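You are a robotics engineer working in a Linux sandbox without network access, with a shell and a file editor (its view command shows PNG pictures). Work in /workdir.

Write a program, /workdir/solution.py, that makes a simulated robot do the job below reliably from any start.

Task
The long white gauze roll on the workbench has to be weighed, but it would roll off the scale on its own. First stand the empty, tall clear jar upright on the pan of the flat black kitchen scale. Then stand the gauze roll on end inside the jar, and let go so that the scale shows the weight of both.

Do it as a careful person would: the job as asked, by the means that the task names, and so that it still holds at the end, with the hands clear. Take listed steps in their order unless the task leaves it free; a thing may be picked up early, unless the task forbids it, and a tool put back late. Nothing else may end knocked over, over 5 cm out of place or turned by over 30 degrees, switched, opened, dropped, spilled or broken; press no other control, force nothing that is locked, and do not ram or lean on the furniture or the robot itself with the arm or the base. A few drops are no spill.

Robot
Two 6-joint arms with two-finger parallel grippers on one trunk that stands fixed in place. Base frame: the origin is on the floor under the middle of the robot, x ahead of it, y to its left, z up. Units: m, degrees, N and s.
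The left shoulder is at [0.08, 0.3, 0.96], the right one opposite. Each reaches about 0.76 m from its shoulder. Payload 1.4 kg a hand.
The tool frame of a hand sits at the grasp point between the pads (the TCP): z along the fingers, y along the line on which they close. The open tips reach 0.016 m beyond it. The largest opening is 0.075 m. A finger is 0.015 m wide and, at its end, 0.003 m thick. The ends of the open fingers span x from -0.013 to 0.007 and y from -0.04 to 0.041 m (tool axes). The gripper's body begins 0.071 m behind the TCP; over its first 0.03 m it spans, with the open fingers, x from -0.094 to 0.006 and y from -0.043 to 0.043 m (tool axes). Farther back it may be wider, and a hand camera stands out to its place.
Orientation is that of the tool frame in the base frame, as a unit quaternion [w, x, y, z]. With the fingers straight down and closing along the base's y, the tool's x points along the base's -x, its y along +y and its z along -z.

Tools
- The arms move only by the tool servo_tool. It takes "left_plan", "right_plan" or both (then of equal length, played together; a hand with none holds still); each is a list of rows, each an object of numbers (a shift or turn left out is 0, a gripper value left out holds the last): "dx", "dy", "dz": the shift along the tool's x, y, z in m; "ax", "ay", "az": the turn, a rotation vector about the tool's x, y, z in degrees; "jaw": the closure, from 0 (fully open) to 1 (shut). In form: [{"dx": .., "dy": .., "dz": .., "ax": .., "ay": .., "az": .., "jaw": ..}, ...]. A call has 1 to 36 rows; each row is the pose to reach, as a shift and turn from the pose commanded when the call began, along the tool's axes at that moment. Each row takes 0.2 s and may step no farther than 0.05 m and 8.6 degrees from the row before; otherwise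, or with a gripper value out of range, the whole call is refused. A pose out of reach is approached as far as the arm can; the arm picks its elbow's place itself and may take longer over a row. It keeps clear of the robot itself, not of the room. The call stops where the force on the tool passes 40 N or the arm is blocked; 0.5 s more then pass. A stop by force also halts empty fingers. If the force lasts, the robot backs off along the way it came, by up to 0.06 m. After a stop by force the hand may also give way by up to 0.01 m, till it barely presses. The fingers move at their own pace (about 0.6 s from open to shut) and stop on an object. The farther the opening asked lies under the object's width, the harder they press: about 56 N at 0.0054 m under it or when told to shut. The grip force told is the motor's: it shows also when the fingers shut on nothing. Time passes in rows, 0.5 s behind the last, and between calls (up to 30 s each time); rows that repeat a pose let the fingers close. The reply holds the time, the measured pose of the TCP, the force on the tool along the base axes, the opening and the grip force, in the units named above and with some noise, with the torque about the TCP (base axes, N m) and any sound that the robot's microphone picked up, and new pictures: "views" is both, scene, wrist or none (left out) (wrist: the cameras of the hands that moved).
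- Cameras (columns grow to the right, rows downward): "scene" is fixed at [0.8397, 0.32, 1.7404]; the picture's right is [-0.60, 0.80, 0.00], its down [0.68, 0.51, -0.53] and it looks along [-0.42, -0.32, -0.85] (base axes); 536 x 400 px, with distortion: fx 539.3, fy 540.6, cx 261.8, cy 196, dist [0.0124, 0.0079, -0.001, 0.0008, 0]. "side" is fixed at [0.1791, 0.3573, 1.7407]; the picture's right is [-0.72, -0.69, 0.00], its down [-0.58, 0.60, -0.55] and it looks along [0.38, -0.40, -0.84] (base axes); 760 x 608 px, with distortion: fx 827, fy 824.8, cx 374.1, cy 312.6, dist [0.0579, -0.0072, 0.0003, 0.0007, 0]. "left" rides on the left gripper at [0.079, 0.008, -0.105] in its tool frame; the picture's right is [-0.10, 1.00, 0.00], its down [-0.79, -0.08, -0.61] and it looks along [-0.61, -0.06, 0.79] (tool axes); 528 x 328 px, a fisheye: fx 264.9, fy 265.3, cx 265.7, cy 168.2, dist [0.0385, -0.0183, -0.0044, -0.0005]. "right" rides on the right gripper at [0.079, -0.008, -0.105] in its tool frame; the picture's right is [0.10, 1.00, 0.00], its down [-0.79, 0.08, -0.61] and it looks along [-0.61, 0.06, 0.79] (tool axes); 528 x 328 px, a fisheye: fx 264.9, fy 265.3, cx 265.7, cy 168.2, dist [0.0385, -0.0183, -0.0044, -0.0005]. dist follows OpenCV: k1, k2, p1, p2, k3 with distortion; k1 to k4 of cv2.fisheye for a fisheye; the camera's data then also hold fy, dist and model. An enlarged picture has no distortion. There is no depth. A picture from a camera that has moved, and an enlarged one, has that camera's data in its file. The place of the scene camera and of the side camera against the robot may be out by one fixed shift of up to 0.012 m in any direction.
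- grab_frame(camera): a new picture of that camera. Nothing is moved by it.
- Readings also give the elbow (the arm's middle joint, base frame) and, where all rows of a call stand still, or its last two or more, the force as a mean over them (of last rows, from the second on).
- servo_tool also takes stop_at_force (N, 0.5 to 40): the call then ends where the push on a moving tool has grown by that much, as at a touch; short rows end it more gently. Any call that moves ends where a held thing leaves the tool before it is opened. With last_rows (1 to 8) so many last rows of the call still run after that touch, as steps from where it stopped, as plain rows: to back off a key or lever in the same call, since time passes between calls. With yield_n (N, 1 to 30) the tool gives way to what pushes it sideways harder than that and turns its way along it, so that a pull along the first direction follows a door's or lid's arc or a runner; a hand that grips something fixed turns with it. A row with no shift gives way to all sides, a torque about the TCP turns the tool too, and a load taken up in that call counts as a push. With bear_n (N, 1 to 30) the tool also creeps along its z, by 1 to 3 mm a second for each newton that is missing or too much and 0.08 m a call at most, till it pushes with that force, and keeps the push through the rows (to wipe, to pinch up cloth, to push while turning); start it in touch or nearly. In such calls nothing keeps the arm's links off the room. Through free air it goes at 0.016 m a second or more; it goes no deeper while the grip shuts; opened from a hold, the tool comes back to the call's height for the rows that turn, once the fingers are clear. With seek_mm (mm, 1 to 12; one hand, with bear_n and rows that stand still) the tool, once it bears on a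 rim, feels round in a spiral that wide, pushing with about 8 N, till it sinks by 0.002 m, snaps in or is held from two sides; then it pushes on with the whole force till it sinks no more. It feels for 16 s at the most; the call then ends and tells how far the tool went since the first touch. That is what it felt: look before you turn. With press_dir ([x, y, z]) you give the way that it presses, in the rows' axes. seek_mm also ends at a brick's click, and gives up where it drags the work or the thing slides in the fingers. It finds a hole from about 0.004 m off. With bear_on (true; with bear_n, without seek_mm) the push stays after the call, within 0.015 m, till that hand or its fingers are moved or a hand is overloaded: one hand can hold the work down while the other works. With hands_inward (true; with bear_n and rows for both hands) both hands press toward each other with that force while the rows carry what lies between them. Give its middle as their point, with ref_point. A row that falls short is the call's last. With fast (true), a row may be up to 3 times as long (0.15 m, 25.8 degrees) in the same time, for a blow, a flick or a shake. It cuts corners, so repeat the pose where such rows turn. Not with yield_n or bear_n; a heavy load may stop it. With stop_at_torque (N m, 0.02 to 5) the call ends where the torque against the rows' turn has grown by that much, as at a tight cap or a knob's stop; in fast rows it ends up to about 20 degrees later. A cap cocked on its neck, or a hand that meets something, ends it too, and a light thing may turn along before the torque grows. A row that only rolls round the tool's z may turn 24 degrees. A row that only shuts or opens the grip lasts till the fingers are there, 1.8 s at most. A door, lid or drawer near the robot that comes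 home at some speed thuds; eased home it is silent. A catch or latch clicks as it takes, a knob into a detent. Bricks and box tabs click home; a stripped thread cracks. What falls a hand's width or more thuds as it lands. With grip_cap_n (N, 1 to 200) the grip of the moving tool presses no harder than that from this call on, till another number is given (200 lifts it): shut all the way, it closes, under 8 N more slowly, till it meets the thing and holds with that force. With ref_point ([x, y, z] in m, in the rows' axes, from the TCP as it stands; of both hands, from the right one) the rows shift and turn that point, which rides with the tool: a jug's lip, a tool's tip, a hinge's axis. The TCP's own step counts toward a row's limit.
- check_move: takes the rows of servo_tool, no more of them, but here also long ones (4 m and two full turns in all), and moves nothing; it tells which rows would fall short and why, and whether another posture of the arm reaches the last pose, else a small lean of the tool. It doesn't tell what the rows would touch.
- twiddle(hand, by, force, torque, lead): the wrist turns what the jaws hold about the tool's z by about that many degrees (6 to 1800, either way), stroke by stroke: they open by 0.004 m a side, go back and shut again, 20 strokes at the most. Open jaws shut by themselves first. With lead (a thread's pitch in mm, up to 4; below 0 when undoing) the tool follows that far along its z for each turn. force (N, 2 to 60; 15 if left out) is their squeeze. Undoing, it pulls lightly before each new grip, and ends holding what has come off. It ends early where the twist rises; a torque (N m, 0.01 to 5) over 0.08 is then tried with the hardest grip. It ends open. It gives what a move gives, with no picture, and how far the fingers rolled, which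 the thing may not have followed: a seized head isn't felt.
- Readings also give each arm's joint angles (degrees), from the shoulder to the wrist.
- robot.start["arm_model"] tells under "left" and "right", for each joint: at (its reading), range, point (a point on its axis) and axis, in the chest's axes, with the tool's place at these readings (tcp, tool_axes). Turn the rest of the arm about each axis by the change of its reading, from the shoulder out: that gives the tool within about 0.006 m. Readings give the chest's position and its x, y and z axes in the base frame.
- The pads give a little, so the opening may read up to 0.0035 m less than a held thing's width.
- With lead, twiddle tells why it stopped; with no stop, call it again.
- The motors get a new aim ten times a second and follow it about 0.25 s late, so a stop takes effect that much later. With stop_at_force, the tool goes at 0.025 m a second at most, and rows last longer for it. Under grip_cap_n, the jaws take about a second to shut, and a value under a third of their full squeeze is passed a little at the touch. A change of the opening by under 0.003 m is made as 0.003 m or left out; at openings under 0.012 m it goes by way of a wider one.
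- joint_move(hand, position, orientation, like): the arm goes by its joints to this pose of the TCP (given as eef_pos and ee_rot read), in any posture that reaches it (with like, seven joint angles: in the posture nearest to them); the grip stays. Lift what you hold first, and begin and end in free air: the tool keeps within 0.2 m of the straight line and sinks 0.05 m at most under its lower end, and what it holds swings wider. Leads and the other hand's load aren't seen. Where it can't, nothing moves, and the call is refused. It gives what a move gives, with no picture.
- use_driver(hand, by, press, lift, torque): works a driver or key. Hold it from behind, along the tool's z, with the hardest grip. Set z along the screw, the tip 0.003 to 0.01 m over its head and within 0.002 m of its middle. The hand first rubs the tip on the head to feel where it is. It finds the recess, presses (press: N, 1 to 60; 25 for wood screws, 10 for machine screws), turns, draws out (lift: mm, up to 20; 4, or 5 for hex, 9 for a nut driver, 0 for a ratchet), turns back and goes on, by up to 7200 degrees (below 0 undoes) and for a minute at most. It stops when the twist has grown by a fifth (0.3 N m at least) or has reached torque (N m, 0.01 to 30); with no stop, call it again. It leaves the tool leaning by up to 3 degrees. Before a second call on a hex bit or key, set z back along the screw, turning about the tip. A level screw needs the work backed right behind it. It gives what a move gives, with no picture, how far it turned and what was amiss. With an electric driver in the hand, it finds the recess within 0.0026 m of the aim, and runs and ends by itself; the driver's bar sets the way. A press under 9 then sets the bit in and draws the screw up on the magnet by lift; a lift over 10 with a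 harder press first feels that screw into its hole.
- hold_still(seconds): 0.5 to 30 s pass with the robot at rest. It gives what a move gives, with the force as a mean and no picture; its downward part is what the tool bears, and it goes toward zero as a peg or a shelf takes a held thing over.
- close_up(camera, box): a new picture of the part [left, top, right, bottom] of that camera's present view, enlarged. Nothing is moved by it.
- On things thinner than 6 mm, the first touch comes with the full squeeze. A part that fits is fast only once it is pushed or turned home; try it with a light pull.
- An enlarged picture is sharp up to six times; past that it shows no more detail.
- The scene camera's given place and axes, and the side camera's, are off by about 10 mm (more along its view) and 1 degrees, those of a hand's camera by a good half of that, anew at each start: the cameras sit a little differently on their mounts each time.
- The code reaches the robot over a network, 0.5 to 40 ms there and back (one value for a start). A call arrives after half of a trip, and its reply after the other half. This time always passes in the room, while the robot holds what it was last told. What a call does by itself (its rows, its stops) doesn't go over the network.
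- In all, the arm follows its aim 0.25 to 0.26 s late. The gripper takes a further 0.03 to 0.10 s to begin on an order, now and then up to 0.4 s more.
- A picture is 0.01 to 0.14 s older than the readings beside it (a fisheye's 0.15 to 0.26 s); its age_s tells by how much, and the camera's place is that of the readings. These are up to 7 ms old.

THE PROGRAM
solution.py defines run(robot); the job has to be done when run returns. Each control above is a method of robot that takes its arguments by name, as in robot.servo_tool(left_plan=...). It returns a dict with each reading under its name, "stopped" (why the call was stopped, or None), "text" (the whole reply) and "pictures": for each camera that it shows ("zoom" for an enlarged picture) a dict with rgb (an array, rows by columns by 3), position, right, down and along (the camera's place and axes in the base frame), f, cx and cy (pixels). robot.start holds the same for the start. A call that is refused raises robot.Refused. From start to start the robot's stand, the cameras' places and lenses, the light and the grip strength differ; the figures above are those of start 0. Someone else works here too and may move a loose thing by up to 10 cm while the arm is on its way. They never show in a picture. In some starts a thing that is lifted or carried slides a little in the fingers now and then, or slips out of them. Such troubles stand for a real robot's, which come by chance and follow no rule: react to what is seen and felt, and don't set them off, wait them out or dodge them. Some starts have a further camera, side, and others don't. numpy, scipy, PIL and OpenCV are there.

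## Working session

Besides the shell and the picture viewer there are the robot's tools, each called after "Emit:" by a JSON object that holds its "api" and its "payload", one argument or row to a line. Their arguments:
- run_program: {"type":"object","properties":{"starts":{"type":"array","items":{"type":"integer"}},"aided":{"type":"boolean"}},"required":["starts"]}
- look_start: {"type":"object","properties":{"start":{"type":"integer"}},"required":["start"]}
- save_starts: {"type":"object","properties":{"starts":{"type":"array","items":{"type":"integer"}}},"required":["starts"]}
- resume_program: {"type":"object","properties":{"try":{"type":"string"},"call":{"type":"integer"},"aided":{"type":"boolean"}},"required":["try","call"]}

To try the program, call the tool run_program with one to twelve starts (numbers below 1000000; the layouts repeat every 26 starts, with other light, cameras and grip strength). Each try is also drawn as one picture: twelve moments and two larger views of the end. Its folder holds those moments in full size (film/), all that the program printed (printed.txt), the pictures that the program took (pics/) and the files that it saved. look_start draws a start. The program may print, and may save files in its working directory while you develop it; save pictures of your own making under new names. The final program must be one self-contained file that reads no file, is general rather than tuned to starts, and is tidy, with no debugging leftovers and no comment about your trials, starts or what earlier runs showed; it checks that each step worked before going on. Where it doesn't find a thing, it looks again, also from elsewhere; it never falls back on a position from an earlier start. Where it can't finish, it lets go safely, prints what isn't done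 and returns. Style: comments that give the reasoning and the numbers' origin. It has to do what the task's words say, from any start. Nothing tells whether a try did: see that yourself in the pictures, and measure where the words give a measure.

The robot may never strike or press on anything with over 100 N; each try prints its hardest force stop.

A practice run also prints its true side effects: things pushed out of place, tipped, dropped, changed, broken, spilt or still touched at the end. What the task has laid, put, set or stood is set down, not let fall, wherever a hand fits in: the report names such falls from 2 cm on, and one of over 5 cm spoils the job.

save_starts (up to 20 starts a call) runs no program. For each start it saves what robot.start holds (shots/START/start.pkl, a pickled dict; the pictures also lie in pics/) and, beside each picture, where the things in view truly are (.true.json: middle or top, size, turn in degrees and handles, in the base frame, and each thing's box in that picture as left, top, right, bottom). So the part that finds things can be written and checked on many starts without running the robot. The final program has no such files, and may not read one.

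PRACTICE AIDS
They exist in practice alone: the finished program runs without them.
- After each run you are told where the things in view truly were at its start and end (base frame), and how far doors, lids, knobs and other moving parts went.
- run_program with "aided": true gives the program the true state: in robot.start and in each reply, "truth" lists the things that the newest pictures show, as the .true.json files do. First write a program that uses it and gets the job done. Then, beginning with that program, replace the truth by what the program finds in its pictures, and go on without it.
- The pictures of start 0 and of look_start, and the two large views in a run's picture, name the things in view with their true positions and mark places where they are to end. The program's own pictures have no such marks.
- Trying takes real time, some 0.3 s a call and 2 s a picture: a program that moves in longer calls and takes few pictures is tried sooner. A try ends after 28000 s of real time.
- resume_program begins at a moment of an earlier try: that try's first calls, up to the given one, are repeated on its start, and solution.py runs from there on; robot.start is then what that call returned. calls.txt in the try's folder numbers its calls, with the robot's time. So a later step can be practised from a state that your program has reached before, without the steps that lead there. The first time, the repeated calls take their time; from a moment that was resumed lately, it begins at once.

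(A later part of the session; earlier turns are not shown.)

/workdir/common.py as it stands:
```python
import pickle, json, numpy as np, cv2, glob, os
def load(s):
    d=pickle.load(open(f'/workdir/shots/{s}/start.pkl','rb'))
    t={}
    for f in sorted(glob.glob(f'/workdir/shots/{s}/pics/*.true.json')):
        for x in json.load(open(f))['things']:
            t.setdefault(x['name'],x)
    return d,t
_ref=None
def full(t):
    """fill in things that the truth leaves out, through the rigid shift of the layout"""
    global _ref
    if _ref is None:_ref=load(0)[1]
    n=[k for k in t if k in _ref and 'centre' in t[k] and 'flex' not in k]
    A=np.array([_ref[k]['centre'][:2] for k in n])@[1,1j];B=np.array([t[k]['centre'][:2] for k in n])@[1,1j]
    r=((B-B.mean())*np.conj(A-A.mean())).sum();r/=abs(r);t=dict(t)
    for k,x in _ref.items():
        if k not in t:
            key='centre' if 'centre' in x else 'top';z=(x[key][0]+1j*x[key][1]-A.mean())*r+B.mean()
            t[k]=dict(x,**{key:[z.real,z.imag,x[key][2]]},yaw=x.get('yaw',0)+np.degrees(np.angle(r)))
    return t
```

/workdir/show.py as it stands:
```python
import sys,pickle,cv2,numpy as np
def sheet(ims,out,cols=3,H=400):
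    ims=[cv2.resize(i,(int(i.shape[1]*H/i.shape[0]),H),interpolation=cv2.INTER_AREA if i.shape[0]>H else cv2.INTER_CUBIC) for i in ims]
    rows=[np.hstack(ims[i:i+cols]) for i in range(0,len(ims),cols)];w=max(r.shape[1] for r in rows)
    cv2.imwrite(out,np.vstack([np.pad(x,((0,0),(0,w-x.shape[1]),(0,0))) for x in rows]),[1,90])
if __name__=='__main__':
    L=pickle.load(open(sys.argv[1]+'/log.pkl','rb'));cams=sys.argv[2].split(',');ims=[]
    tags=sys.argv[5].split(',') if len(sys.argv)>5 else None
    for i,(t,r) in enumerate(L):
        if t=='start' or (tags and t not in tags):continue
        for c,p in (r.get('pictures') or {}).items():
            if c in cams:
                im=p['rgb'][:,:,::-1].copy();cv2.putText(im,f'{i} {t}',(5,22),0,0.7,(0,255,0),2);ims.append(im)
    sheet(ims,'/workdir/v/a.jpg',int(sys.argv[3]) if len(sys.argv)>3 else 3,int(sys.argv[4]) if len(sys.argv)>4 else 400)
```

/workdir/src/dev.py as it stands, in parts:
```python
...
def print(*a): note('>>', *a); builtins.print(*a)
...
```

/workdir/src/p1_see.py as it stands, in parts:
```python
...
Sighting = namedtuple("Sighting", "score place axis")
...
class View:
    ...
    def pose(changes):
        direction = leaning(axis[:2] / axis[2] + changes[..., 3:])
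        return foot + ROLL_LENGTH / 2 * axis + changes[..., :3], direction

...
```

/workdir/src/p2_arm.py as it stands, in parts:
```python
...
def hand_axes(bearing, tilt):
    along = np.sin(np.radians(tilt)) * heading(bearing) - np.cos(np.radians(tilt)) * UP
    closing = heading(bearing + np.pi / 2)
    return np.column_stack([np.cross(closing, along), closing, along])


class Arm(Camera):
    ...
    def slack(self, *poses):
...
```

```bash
                options.append((min(slack, 3) + 10 * min(room, 0.3), grip))
        note("grips", [o[0] for o in options])
        if not options:
            raise Setback("the roll is out of reach")
        return max(options, key=lambda option: option[0])[1]

    def over_roll(self, grip, height):
        place, axes = grip
        inward = -heading(self.right.bearing(place))
        for pull in (0.0, 0.02, 0.04, 0.06, 0.09):
            pose = place + height * UP + pull * inward, axes
            if self.right.slack(pose) > 3:
                break
        return pose

    def pick_roll(self):
        arm = self.right
        roll = self.look_for_roll()
        grip, height = self.choose_grip(roll), 0.09
        for _ in range(5):
            arm.swing(self.over_roll(grip, height), jaw=0.3)
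            view = arm.look()
            seen = find_lying_roll(view, roll.place, 0.12, loose=True)
            note("roll near", height, seen.score, seen.place * 1000, seen.axis)
            show(view, seen)
            if seen.score < 0.1:
                raise Setback("the roll is no longer where it was")
            moved = apart(seen.place, roll.place) > 0.04 or abs(seen.axis @ roll.axis) < 0.97
            roll = seen
            grip = self.choose_grip(roll) if moved else self.roll_grip(roll, grip[1][:, 0])
            if not grip:
                raise Setback("the roll is out of reach")
            if not moved and height < 0.09:
                break
            height = 0.09 if moved else 0.045
        place, axes = grip
        arm.follow([(place - 0.025 * axes[:, 2], axes), (place - 0.004 * axes[:, 2], axes)], step=0.01)
        arm.settle(grip, within=0.003)
        peek("rin")
        opening = arm.grip(1.0)
        note("roll grip", opening * 1000)
        if not 0.02 < opening < 0.03:
            raise Setback("the fingers missed the roll")
        arm.held, arm.least_opening = "roll", 0.012
        return grip

    def raise_roll(self, grip):
        arm = self.right
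        lifted = self.over_roll(grip, 0.045)
        self.way_back = [grip]
        arm.follow([lifted], step=0.015)
        arm.settle(lifted, within=0.006)
        peek("rlift")
        path = self.stand_up_path(*lifted)
        arm.follow(path, step=0.025)
        self.way_back += [lifted] + path
        peek("rup")
        place, axes = path[-1]
        high = at_height(place, self.jar.place[2] + 0.04 + ROLL_GRIP + ROLL_LENGTH / 2), axes
        arm.follow([high], step=0.03)
        self.way_back.append(high)

    def watch_jar(self):
        view = self.left.look()
        self.left.register(view, *self.landmarks())
        self.jar = self.jar_in(self.left, view, self.jar.place, 0.12) or self.jar
        return view

    def upright_roll(self, view, foot, axis, widths):
        middle = foot + 0.07 * axis
        views = [self.left.close_up(view, middle, 0.13), self.fixed[0].close_up(self.fixed[0].view(self.fixed[0].robot.start["pictures"]["scene"]), middle, 0.16)]
        roll = find_upright_roll(views, foot, axis, widths)
        note("upright roll", roll.score, [roll_score(v, (roll.place + ROLL_LENGTH / 2 * roll.axis)[None], roll.axis[None], v.blur_for(0.0012, foot))[0] for v in views],
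             roll.place * 1000, np.degrees(roll.axis[:2]), (roll.place - foot) * 1000)
        for v in views:
            show(v, roll, True)
        return roll

    def insert_roll(self):
        arm = self.right
        foot, axis = np.array([ROLL_GRIP + ROLL_LENGTH / 2, 0, 0.007]), np.array([-1.0, 0, 0])

        def holding_at(place):
            axes = hand_axes(arm.bearing(place), 90)
            axes = turn_between(axes @ axis, UP) @ axes
            return place - axes @ foot, axes

        view = self.watch_jar()
        mouth = self.jar.place + 0.025 * UP
        target = mouth + 0.015 * UP + 0.08 * unit((arm.pose()[0] - mouth) * [1, 1, 0])
        for look in range(5):
            arm.follow([holding_at(target)], step=0.025)
            arm.settle(holding_at(target), within=0.004)
            place, axes = arm.pose()
            roll = self.upright_roll(view, place + axes @ foot, axes @ axis, [0.015, 0.015, 0.012, 0.06, 0.06])
            peek("hover")
            if roll.score < 0.15:
                raise Setback("the roll is not to be seen over the jar")
            foot, axis = (roll.place - place) @ axes, roll.axis @ axes
            if look and apart(roll.place, mouth) < 0.012:
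                break
            target = mouth
        floor = at_height(self.jar.place, SCALE_TOP + JAR_FLOOR)
        self.way_back.append(holding_at(mouth))
        arm.follow([holding_at(mouth), holding_at(floor + 0.02 * UP)], step=0.02)
        arm.settle(holding_at(floor + 0.02 * UP), within=0.004)
        peek("rdown0")
        arm.follow([holding_at(floor - 0.004 * UP)], step=0.005)
        peek("rdown")
        arm.grip(0.0)
        arm.shift(-0.06 * arm.pose()[1][:, 2], step=0.015)
        arm.shift(0.06 * UP - 0.06 * arm.pose()[1][:, 2])

    def roll_in_jar(self):
        view = self.watch_jar()
        floor = at_height(self.jar.place, SCALE_TOP + JAR_FLOOR)
        roll = self.upright_roll(view, floor, UP, [0.015, 0.015, 0.004, 0.15, 0.15])
        at_mouth = roll.place + JAR_HEIGHT * roll.axis / roll.axis[2]
        return roll.score > 0.15 and apart(at_mouth, self.jar.place) < JAR_NECK

    def work(self):
        self.survey()
        for arm in (self.left, self.right):
            place, _ = arm.pose()
            arm.follow([(at_height(place - [0.03, 0, 0], 1.0), hand_axes(0.0, 15))])
        for attempt in range(5):
            try:
                self.look_for_jar()
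                if self.jar_on_pan():
                    break
                self.move_jar()
            except Setback as setback:
                print("Setback:", setback)
            self.survey()
        else:
            return
        self.right.offset = self.left.offset * [1, 1, 0]
        for attempt in range(3):
            try:
                self.raise_roll(self.pick_roll())
                self.insert_roll()
                if self.roll_in_jar():
                    print("done")
                    return
            except Setback as setback:
                print("Setback:", setback)
                self.right.grip(0.3)
                self.right.shift(0.06 * UP - 0.03 * self.right.pose()[1][:, 2])
                self.right.swing(self.right.vantage(WORK_MIDDLE + [0, -0.3, 0], 0.22, 1.05, 20))


def run(robot):
    Job(robot).work()
E
cat > src/dev.py <<'E'


# ---------------- development wrapper ----------------
import builtins, pickle, time, traceback
_out = open('out.txt', 'w')
_D = {'log': [], 'truth': {}, 'robot': None, 'n': 0, 'clock': 0, 'tag': ''}
def _fmt(a):
    if isinstance(a, (np.ndarray, list, tuple)): return '[' + ' '.join(_fmt(x) for x in a) + ']'
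    if isinstance(a, (float, np.floating)): return '%.0f' % a if abs(a) >= 20 else '%.1f' % a if abs(a) >= 1 else '%.2f' % a
    return str(a)
def note(*a): builtins.print('%3d %5.1f' % (len(_D['log']), _D['clock']), *map(_fmt, a), file=_out, flush=True)
def print(*a): note('>>', *a); builtins.print(*a)
def peek(tag):
    if not _D['truth'] or not PEEK: return
    _D['robot'].close_up(camera='scene', box=[0, 0, 536, 400]) if False else _D['robot'].grab_frame(camera='scene')
    T = _D['truth']; o = []
    for k in ('clear jar', 'gauze roll'):
        if k in T: o += [k[-4:], np.array(T[k]['centre']) * 1000, 'tilt', T[k]['tilt'], 'foot', T[k]['foot_top_z'][0] * 1000]
    note('  ##', tag, *o)
def show(view, s, upright=False):
    im = view.lens['rgb'][:, :, ::-1].copy()
    if upright: P = s.place + np.linspace(0, ROLL_LENGTH, 20)[:, None] * s.axis
    elif abs(s.axis[2]) < 0.5: P = s.place + np.linspace(-.5, .5, 20)[:, None] * ROLL_LENGTH * s.axis
    else: P = jar_outline(s.place[None], s.axis[None], view.eye)[0][0]
    if len(P) == 20:
        a = unit(np.cross(s.axis, view.eye - s.place)) * ROLL_RADIUS; P = np.vstack([P + a, P - a])
    for u, v in zip(*view.pixel(P)):
        if abs(u) < 3000 and abs(v) < 3000: cv2.circle(im, (int(u * 16), int(v * 16)), 20, (0, 255, 0), -1, cv2.LINE_AA, 4)
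    cv2.putText(im, '%d %.2f' % (len(_D['log']), s.score), (5, 22), 0, 0.7, (0, 255, 0), 2)
    _D['n'] += 1; cv2.imwrite('fit%02d.jpg' % _D['n'], im)
    _D.setdefault('fits', []).append((len(_D['log']), view.lens, view.eye, view.axes, tuple(s), upright))
class _Proxy:
    def __init__(s, robot):
        s._r = robot; s.Refused = robot.Refused; s.start = dict(robot.start)
        if NO_SIDE: s.start['pictures'] = {k: v for k, v in s.start['pictures'].items() if k != 'side'}
        s._keep('start', {}, robot.start)
    def _keep(s, name, kw, r):
        for t in r.get('truth') or []: _D['truth'][t['name']] = t
        _D['clock'] = r.get('clock', _D['clock']); _D['log'].append((name, kw, dict(r)))
        extra = [l for l in r.get('text', '').split('\n') if 'reach' in l or 'sound' in l or 'heard' in l]
        if r.get('stopped') or extra: note('  !', name, r.get('stopped'), extra)
    def __getattr__(s, name):
        def call(**kw):
            r = getattr(s._r, name)(**kw); s._keep(name, kw, r); return r
        return call
_run = run
def run(robot):
    _D['robot'] = _Proxy(robot); t0 = time.process_time()
    T = _D['truth']
    for k in ('clear jar', 'gauze roll', 'kitchen scale pan', 'pink tub', 'magenta tub'):
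        if k in T: note('  ##', k, np.array(T[k].get('centre') or T[k]['top']) * 1000, T[k]['yaw'])
    try: _run(_D['robot'])
    except Exception: note(traceback.format_exc()); raise
    finally:
        peek('end'); note('cpu', time.process_time() - t0)
        pickle.dump((_D['log'], _D.get('fits')), open('log.pkl', 'wb'))
E
cat > build.sh <<'E'
#!/bin/bash
# build.sh [PEEK] [NO_SIDE]
cd /workdir; cat src/p1_see.py src/p2_arm.py src/p3_job.py src/dev.py > solution.py; echo "PEEK, NO_SIDE = ${1:-1}, ${2:-1}" >> solution.py; python3 -m py_compile solution.py && wc -l solution.py
E
chmod +x build.sh; ./build.sh; df -h /workdir | tail -1; du -sh runs
```

```text
1008 solution.py
/dev/vda        252G  2.1G   80G   3% /
500M	runs
```

Emit:
{"api": "run_program", "payload": {
  "starts": [1],
  "aided": true
}}

```text
start 1: the program ran to its end; ended at 110 s after 109 calls; force stops 0; side effects: none; picture: runs/008_start1/film.png
truly, at the start (base frame, m): clear jar middle [0.582, 0.192, 0.906], turned -140.0 degrees; kitchen scale pan top [0.612, 0.016, 0.838], turned 140.0 degrees; gauze roll middle [0.558, -0.2, 0.833], turned -73.0 degrees; steel comb middle [0.505, -0.222, 0.823], turned -105.0 degrees; alcohol bottle middle [0.337, -0.141, 0.894], turned -175.0 degrees; tape roll middle [0.405, -0.133, 0.845], turned -111.0 degrees; pink tub middle [0.516, 0.107, 0.872], turned -140.0 degrees; red spatula middle [0.518, 0.105, 0.874], turned -140.0 degrees; thin flex middle [0.381, -0.055, 0.812]; dryer nozzle middle [0.452, -0.017, 0.849], turned -103.0 degrees; kitchen scale tare button middle [0.637, 0.131, 0.839], slid to -0.0 (shut 0.0, open 0.002); black transformer middle [0.498, 0.044, 0.662], turned -130.0 degrees; old receipt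 middle [0.699, -0.127, 0.82], its own corners [[0.632, -0.093, 0.82], [0.647, -0.182, 0.82], [0.765, -0.161, 0.82], [0.75, -0.072, 0.82]], 100% lying open; kitchen scale middle [0.623, 0.03, 0.829], turned 140.0 degrees; magenta tub middle [0.742, 0.202, 0.898], turned -130.0 degrees; black flex middle [0.776, -0.331, 0.853]
truly, at the end (base frame, m): clear jar middle [0.613, 0.03, 0.924], turned -155.0 degrees; kitchen scale pan top [0.612, 0.016, 0.838], turned 140.0 degrees; gauze roll middle [0.629, 0.018, 0.96], turned 36.0 degrees; dryer nozzle middle [0.452, -0.017, 0.849], turned -103.0 degrees; red spatula middle [0.518, 0.105, 0.874], turned -140.0 degrees; pink tub middle [0.516, 0.107, 0.872], turned -140.0 degrees; tape roll middle [0.405, -0.133, 0.845], turned -111.0 degrees; kitchen scale middle [0.623, 0.03, 0.829], turned 140.0 degrees; alcohol bottle middle [0.337, -0.141, 0.894], turned -175.0 degrees; thin flex middle [0.381, -0.055, 0.812]; steel comb middle [0.505, -0.222, 0.823], turned -105.0 degrees; kitchen scale tare button middle [0.637, 0.131, 0.839], slid to -0.0 (shut 0.0, open 0.002); old receipt middle [0.699, -0.127, 0.82], its own corners [[0.632, -0.093, 0.82], [0.647, -0.182, 0.82], [0.765, -0.161, 0.82], [0.75, -0.072, 0.82]], 100% lying open; spare lead plug middle [0.768, 0.013, 0.835], turned -71.0 degrees; magenta tub middle [0.742, 0.202, 0.898], turned -130.0 degrees; amber drops bottle middle [0.825, -0.198, 0.852], turned -130.0 degrees
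truly, parts that move: kitchen scale tare button slides from 0 (shut) to 2 (open) mm: -0 at the start, -0 to -0 on the way, -0 at the end
Setback: the fingers missed the roll
Setback: the fingers missed the roll
done
```

```bash
cd /workdir && cat runs/008_start1/out.txt | cut -c1-200; cat > fits.py <<'E'
import sys,glob,cv2
from show import sheet
fs=sorted(glob.glob(sys.argv[1]+'/fit*.jpg'))
if len(sys.argv)>4: fs=[fs[int(i)-1] for i in sys.argv[4].split(',')]
sheet([cv2.imread(f) for f in fs],'/workdir/v/a.jpg',int(sys.argv[2]),int(sys.argv[3]))
E
python3 fits.py runs/008_start1 4 300
```

```text
  1   0.0   ## clear jar [582 192 906] -140
  1   0.0   ## gauze roll [558 -200 833] -73
  1   0.0   ## kitchen scale pan [612 16.0 838] 140
  1   0.0   ## pink tub [516 107 872] -140
  1   0.0   ## magenta tub [742 202 898] -130
  1   0.0 mount left 0.40 [-6.2 -1.3 -7.8 2.3]
  1   0.0 mount right 0.39 [-5.2 -1.1 -7.5 -1.9]
  2   0.0 scale 0.41 [603 30 838] [-0.64 -0.77 0.00]
  2   0.0 pink tub 0.34 [491 105 925]
  2   0.0 magenta tub 0.28 [722 202 975]
  6   6.3 register left 0.25 [0.44 1.6 2.9] [-35 -1.2 -4.1]
  7   6.3 jar left 0.15 [552 193 998] | 0.20 [554 191 996] [-0.39 -0.34]
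  7   6.3 jar off pan [140 -114] 0.52
  9   9.5 register left 0.27 [0.53 0.84 0.42] [3.7 -0.51 -1.9]
 10   9.5 jar left 0.10 [557 189 995] | 0.13 [553 190 993] [-0.25 -0.67]
 10   9.5 plan 31 48
 12  12.8 settle left [1.4 -1.0 1.3] 2.2
 14  14.9 settle left [0.77 0.55 0.67] 1.2
 15  14.9   ## in  jar [582 192 906] tilt 0 foot 820 roll [558 -200 833] tilt 9 foot 818
 16  16.9 pinch 3.5
 19  19.5 settle left [0.47 0.35 -0.71] 0.92
 20  19.5   ## lifted  jar [582 193 935] tilt 0 foot 849 roll [558 -200 833] tilt 9 foot 818
 21  20.9 leg [-0.20 0.83 14.8]
 22  20.9   ## leg  jar [625 163 951] tilt 1 foot 863 roll [558 -200 833] tilt 9 foot 818
 23  22.2 leg [-2.7 -3.3 3.2]
 24  22.2   ## leg  jar [637 111 939] tilt 1 foot 852 roll [558 -200 833] tilt 9 foot 818
 25  23.4 leg [-2.3 0.02 -1.1]
 26  23.4   ## leg  jar [631 69 933] tilt 1 foot 845 roll [558 -200 833] tilt 9 foot 818
 27  24.8 leg [-2.2 1.4 3.2]
 28  24.8   ## leg  jar [621 25 937] tilt 1 foot 850 roll [558 -200 833] tilt 9 foot 818
 29  25.7 settle left [0.22 0.08 0.29] 0.44
 30  26.5   ! servo_tool stopped in row 2 (left hand): the force on the tool changed by as much as was asked; the commanded pose now lies on the row's line, as far along as the tool got []
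 30  26.5 lower 15.3 9.5 stopped in row 2 (left hand): the force on the tool changed by as much as was asked; the commanded pose now lies on the row's line, as far along as the tool got
 31  26.5   ## lower  jar [617 26 928] tilt 2 foot 840 roll [558 -200 833] tilt 9 foot 818
 32  27.6   ! servo_tool stopped in row 2 (left hand): the force on the tool changed by as much as was asked; the commanded pose now lies on the row's line, as far along as the tool got []
 32  27.6 lower 9.5 6.9 stopped in row 2 (left hand): the force on the tool changed by as much as was asked; the commanded pose now lies on the row's line, as far along as the tool got
 33  27.6   ## lower  jar [614 27 926] tilt 2 foot 838 roll [558 -200 833] tilt 9 foot 818
 34  28.6   ! servo_tool stopped in row 2 (left hand): the force on the tool changed by as much as was asked; the commanded pose now lies on the row's line, as far along as the tool got []
 34  28.6 lower 6.9 6.7 stopped in row 2 (left hand): the force on the tool changed by as much as was asked; the commanded pose now lies on the row's line, as far along as the tool got
 35  28.6   ## lower  jar [613 28 926] tilt 2 foot 837 roll [558 -200 833] tilt 9 foot 818
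 36  29.6   ! servo_tool stopped in row 2 (left hand): the force on the tool changed by as much as was asked; the commanded pose now lies on the row's line, as far along as the tool got []
 36  29.6 lower 6.7 5.9 stopped in row 2 (left hand): the force on the tool changed by as much as was asked; the commanded pose now lies on the row's line, as far along as the tool got
 37  29.6   ## lower  jar [615 26 925] tilt 2 foot 838 roll [558 -200 833] tilt 9 foot 818
 40  33.7   ! servo_tool None [left hand out of reach, approached as far as the arm can: row 1 (row 1: the arm can't take that pose from this posture; short by 0.018 m and 0.0 degrees)]
 41  33.7 scale 0.37 [603 30 838] [-0.64 -0.77 0.00]
 41  33.7 pink tub 0.25 [491 104 925]
 41  33.7 magenta tub 0.28 [722 203 975]
 43  37.2 register left 0.31 [0.21 -1.5 0.62] [-3.0 -8.1 8.0]
 44  37.2 jar left 0.10 [598 18.9 1009] | 0.07 [611 15.1 1012] [-2.1 -1.3]
 44  37.2 jar off pan [-17.5 -19.3] 2.4
 45  37.2 roll scene 0.37 [543 -203 833] [-0.30 0.95 0.00]
 45  37.2 grips [-inf -inf]
 47  43.6 roll near 0.09 0.18 [522 -211 826] [-0.28 0.96 0.02]
 49  45.0 roll near 0.04 0.13 [518 -213 842] [-0.27 0.96 -0.04]
 51  47.6 settle right [-1.6 0.40 -1.1] 2.0
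 52  47.6   ## rin  jar [612 30 924] tilt 0 foot 838 roll [558 -200 833] tilt 9 foot 818
 53  49.6 roll grip 0.00
 53  49.6 >> Setback: the fingers missed the roll
 55  52.5   ! servo_tool None [right hand out of reach, approached as far as the arm can: row 2 (row 2: joint 4 at its end (1 is at the shoulder); short by 0.033 m and 0.0 degrees)]
 57  55.2 roll scene 0.36 [554 -199 833] [-0.29 0.96 -0.00]
 57  55.2 grips [-inf -inf]
 59  59.8 roll near 0.09 0.15 [540 -221 828] [-0.26 0.97 -0.01]
 61  61.3 roll near 0.04 0.11 [546 -258 842] [-0.41 0.91 -0.01]
 63  64.5 settle right [-1.5 -0.98 0.77] 2.0
 64  64.5   ## rin  jar [612 30 924] tilt 0 foot 838 roll [570 -197 833] tilt 48 foot 815
 65  66.4 roll grip 0.00
 65  66.4 >> Setback: the fingers missed the roll
 67  69.3   ! servo_tool None [right hand out of reach, approached as far as the arm can: row 2 (row 2: the arm can't take that pose from this posture; short by 0.011 m and 0.0 degrees)]
 69  71.9 roll scene 0.38 [555 -199 833] [-0.30 0.95 0.00]
 69  71.9 grips [-inf -inf]
 71  76.6 roll near 0.09 0.16 [536 -209 825] [-0.26 0.97 0.02]
 73  78.1 roll near 0.04 0.14 [537 -208 830] [-0.28 0.96 0.02]
 75  80.9 settle right [-0.81 -1.6 1.4] 2.3
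 76  80.9   ## rin  jar [612 30 924] tilt 0 foot 838 roll [570 -197 833] tilt 48 foot 815
 77  82.6 roll grip 25
 78  83.8 settle right [-2.6 2.4 -4.7] 5.9
 79  83.8   ## rlift  jar [612 30 924] tilt 0 foot 838 roll [571 -197 870] tilt 46 foot 850
 80  84.6   ! servo_tool None [right hand out of reach, approached as far as the arm can: row 1 (row 1: the arm can't take that pose from this posture; short by 0.015 m and 3.0 degrees)]
 81  84.6   ## rup  jar [612 30 924] tilt 0 foot 838 roll [576 -203 872] tilt 45 foot 850
 83  88.5 register left 0.31 [-0.30 1.1 -0.30] [-1.4 1.4 -2.7]
 84  88.5 jar left 0.09 [615 123 1016] | 0.06 [593 141 995] [-17.4 7.8]
 87  93.2 settle right [0.01 1.3 0.11] 1.3
 89  93.2 upright roll 0.46 [0.07 0.39] [598 -46 1053] [-4.1 -0.88] [20 11.9 0.89]
 90  93.2   ## hover  jar [612 30 924] tilt 0 foot 838 roll [609 -44 1175] tilt 93 foot 1056
 91  95.1   ! servo_tool None [right hand out of reach, approached as far as the arm can: row 3 (row 3: the arm is stretched; short by 0.012 m and 1.0 degrees)]
 92  95.8   ! servo_tool None [right hand out of reach, approached as far as the arm can: row 1 (row 1: the arm is stretched; short by 0.013 m and 1.0 degrees)]
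 93  96.6   ! servo_tool None [right hand out of reach, approached as far as the arm can: row 1 (row 1: the arm is stretched; short by 0.012 m and 1.0 degrees)]
 94  97.3   ! servo_tool None [right hand out of reach, approached as far as the arm can: row 1 (row 1: the arm is stretched; short by 0.012 m and 1.0 degrees)]
 95  98.0   ! servo_tool None [right hand out of reach, approached as far as the arm can: row 1 (row 1: the arm is stretched; short by 0.01 m and 1.0 degrees)]
 95  98.0 settle right [-4.5 -9.8 1.8] 11.0
 97  98.0 upright roll 0.50 [0.07 0.43] [611 5.6 1039] [0.42 0.31] [1.7 -1.3 -0.80]
 98  98.0   ## hover  jar [612 30 924] tilt 0 foot 838 roll [632 9.0 1163] tilt 90 foot 1045
 99 101.4 settle right [-0.65 -1.1 0.50] 1.6
100 101.4   ## rdown0  jar [612 30 924] tilt 0 foot 838 roll [625 15.0 984] tilt 90 foot 866
102 103.0   ## rdown  jar [613 30 924] tilt 0 foot 838 roll [627 17.0 960] tilt 90 foot 842
106 107.6 register left 0.31 [-0.02 0.05 0.01] [0.34 -0.02 0.18]
107 107.6 jar left 0.09 [615 123 1016] | 0.06 [615 121 1010] [-15.1 2.9]
109 107.6 upright roll 0.48 [0.12 0.37] [609 16.6 844] [0.24 0.08] [-1.6 1.5 1.9]
109 107.6 >> done
110 107.6   ## end  jar [613 30 924] tilt 0 foot 838 roll [629 18.0 960] tilt 90 foot 842
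110 107.6 cpu 22
```

View /workdir/v/a.jpg

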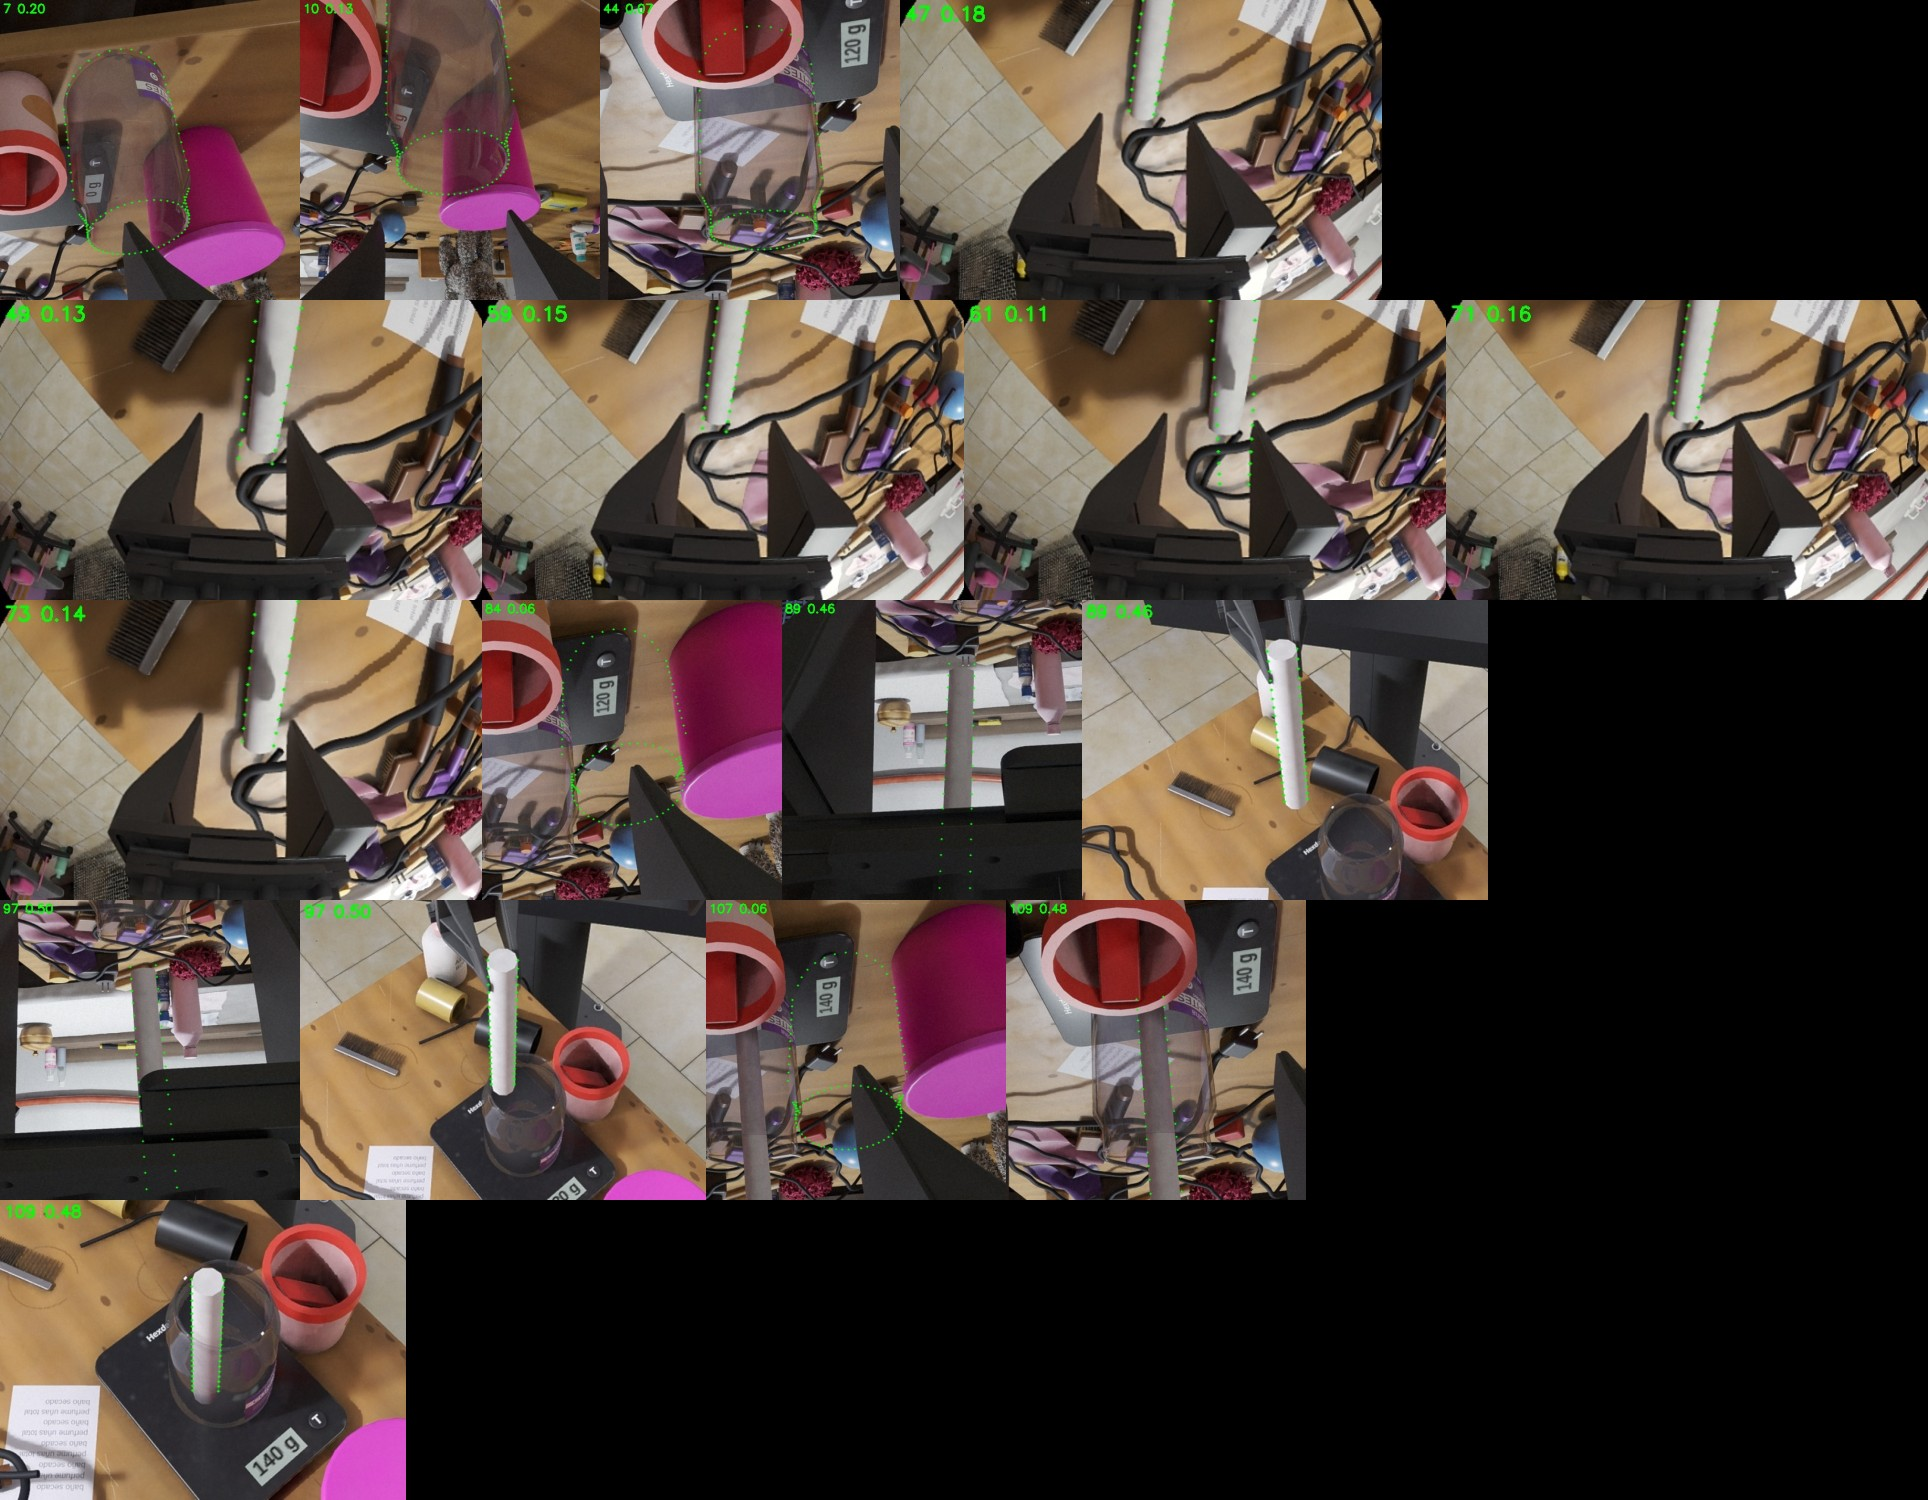

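```bash
cd /workdir && cat > mod.py <<'E'
"""import the current source parts without the robot"""
import numpy as np,pickle,cv2,glob,sys
exec(''.join(open(f'/workdir/src/{n}.py').read() for n in('p1_see','p2_arm','p3_job')))
NOTES=[]
def note(*a): NOTES.append(a)
def show(*a): pass
def peek(*a): pass
class Fake:
    def __init__(s,d): s.start=d
def logged(run):
    L,F=pickle.load(open(run+'/log.pkl','rb'));out=[]
    for n,lens,eye,axes,s,up in F or []:
        v=View(lens);v.eye,v.axes=eye,axes;out.append((n,v,Sighting(*s),up))
    return L,out
E
cat > t_m.py <<'E'
from mod import *
from common import load,full
M=[]
for s in range(40):
    d,t=load(s);A=[Arm(Fake(d),h) for h in('left','right')]
    rep=[a.pose()[1].T@(d['pictures'][a.name]['position']-a.pose()[0])-[0.079,0.008*g,-0.105] for a,g in zip(A,(1,-1))]
    M.append(np.r_[A[0].mount,A[1].mount,rep[0],rep[1],NOTES[-2][2]/1000,NOTES[-1][2]/1000]*1000)
M=np.array(M);np.set_printoptions(linewidth=200,suppress=True);print(M[:12].round(1));print(M.mean(0).round(2),M.std(0).round(2),M[:,-2:].min(0))
a=A[1]
for z in(1.05,1.15,1.2,1.24,1.27):
    print(z,[max([r for r in np.arange(0.5,0.8,0.005) if a.slack((np.array([0.06+r,-0.3,z]),hand_axes(0.,t)))>3]).round(3) for t in(90,100,110)])
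a=A[0]
for z in(1.05,1.1,1.15,1.2,1.25):
    print(z,[min([t for t in range(0,91,5) if a.slack((np.array([0.06+r,0.3,z]),hand_axes(0.,t)))>5]+[99]) for r in(0.3,0.35,0.4,0.45,0.5,0.55)])
E
python3 t_m.py
```

```text
[[  3.   -0.8   6.    4.8  -1.1  -7.7  -0.6  -0.7  -0.4   1.1  -0.6   0.9   0.4   0.3]
 [ -6.2  -1.3  -7.8  -5.2  -1.1  -7.5   1.6  -0.8   1.3   1.   -0.2   0.9   0.4   0.4]
 [  6.3   6.5   1.1   6.4  -1.8 -16.4  -0.6  -0.5  -0.3  -2.2  -0.1   5.1   0.3   0.3]
 [ -4.9   1.4   2.4   8.    0.9  -9.9  -0.4  -0.7  -0.2  -0.3  -0.3   2.7   0.4   0.3]
 [  5.2   2.   -3.2   7.   -3.1   3.1  -0.9  -0.7  -0.5   1.1  -0.2   0.9   0.4   0.4]
 [ -0.9   4.   -3.5  -4.4  -1.3  -3.6  -0.6  -0.9  -0.1   1.1  -0.5   0.7   0.2   0.4]
 [  0.5  -1.6  -1.3   3.2   2.   -0.5  -0.7  -1.1  -0.2   1.2  -0.1   0.9   0.4   0.4]
 [  0.1  -0.9  -7.4   0.6  -2.3   5.6  -0.7  -1.1  -0.4   0.9  -0.5   0.9   0.3   0.4]
 [ -3.7  -3.1   1.3   2.2  -1.4   0.7  -0.7  -0.8  -0.1   1.    0.2   0.8   0.4   0.4]
 [ -1.4   1.8   6.3  -2.5   2.4  -6.3  -0.2  -0.5  -0.5   1.   -0.1   0.7   0.3   0.4]
 [  5.2   8.1  -0.1  -7.8   0.1   0.9  -1.   -0.9  -0.3   0.6  -0.1   1.    0.4   0.4]
 [ -5.5  -0.    7.   -5.3   3.4  -3.7  -0.4  -0.9  -0.4   0.9  -0.5   1.    0.4   0.4]]
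[ 0.05  0.67  0.53 -1.84  0.85 -1.22 -0.54 -0.78 -0.22  0.92 -0.25  1.02  0.37  0.38] [5.08 3.02 5.41 4.89 2.99 5.99 0.39 0.19 0.29 0.57 0.18 0.74 0.04 0.02] [0.20316287 0.32723253]
1.05 [np.float64(0.755), np.float64(0.77), np.float64(0.775)]
1.15 [np.float64(0.72), np.float64(0.74), np.float64(0.755)]
1.2 [np.float64(0.69), np.float64(0.72), np.float64(0.735)]
1.24 [np.float64(0.66), np.float64(0.695), np.float64(0.715)]
1.27 [np.float64(0.635), np.float64(0.675), np.float64(0.7)]
1.05 [15, 15, 20, 25, 30, 40]
1.1 [25, 25, 30, 30, 40, 50]
1.15 [35, 35, 35, 40, 50, 55]
1.2 [45, 45, 45, 50, 55, 65]
1.25 [55, 55, 55, 60, 65, 75]
```

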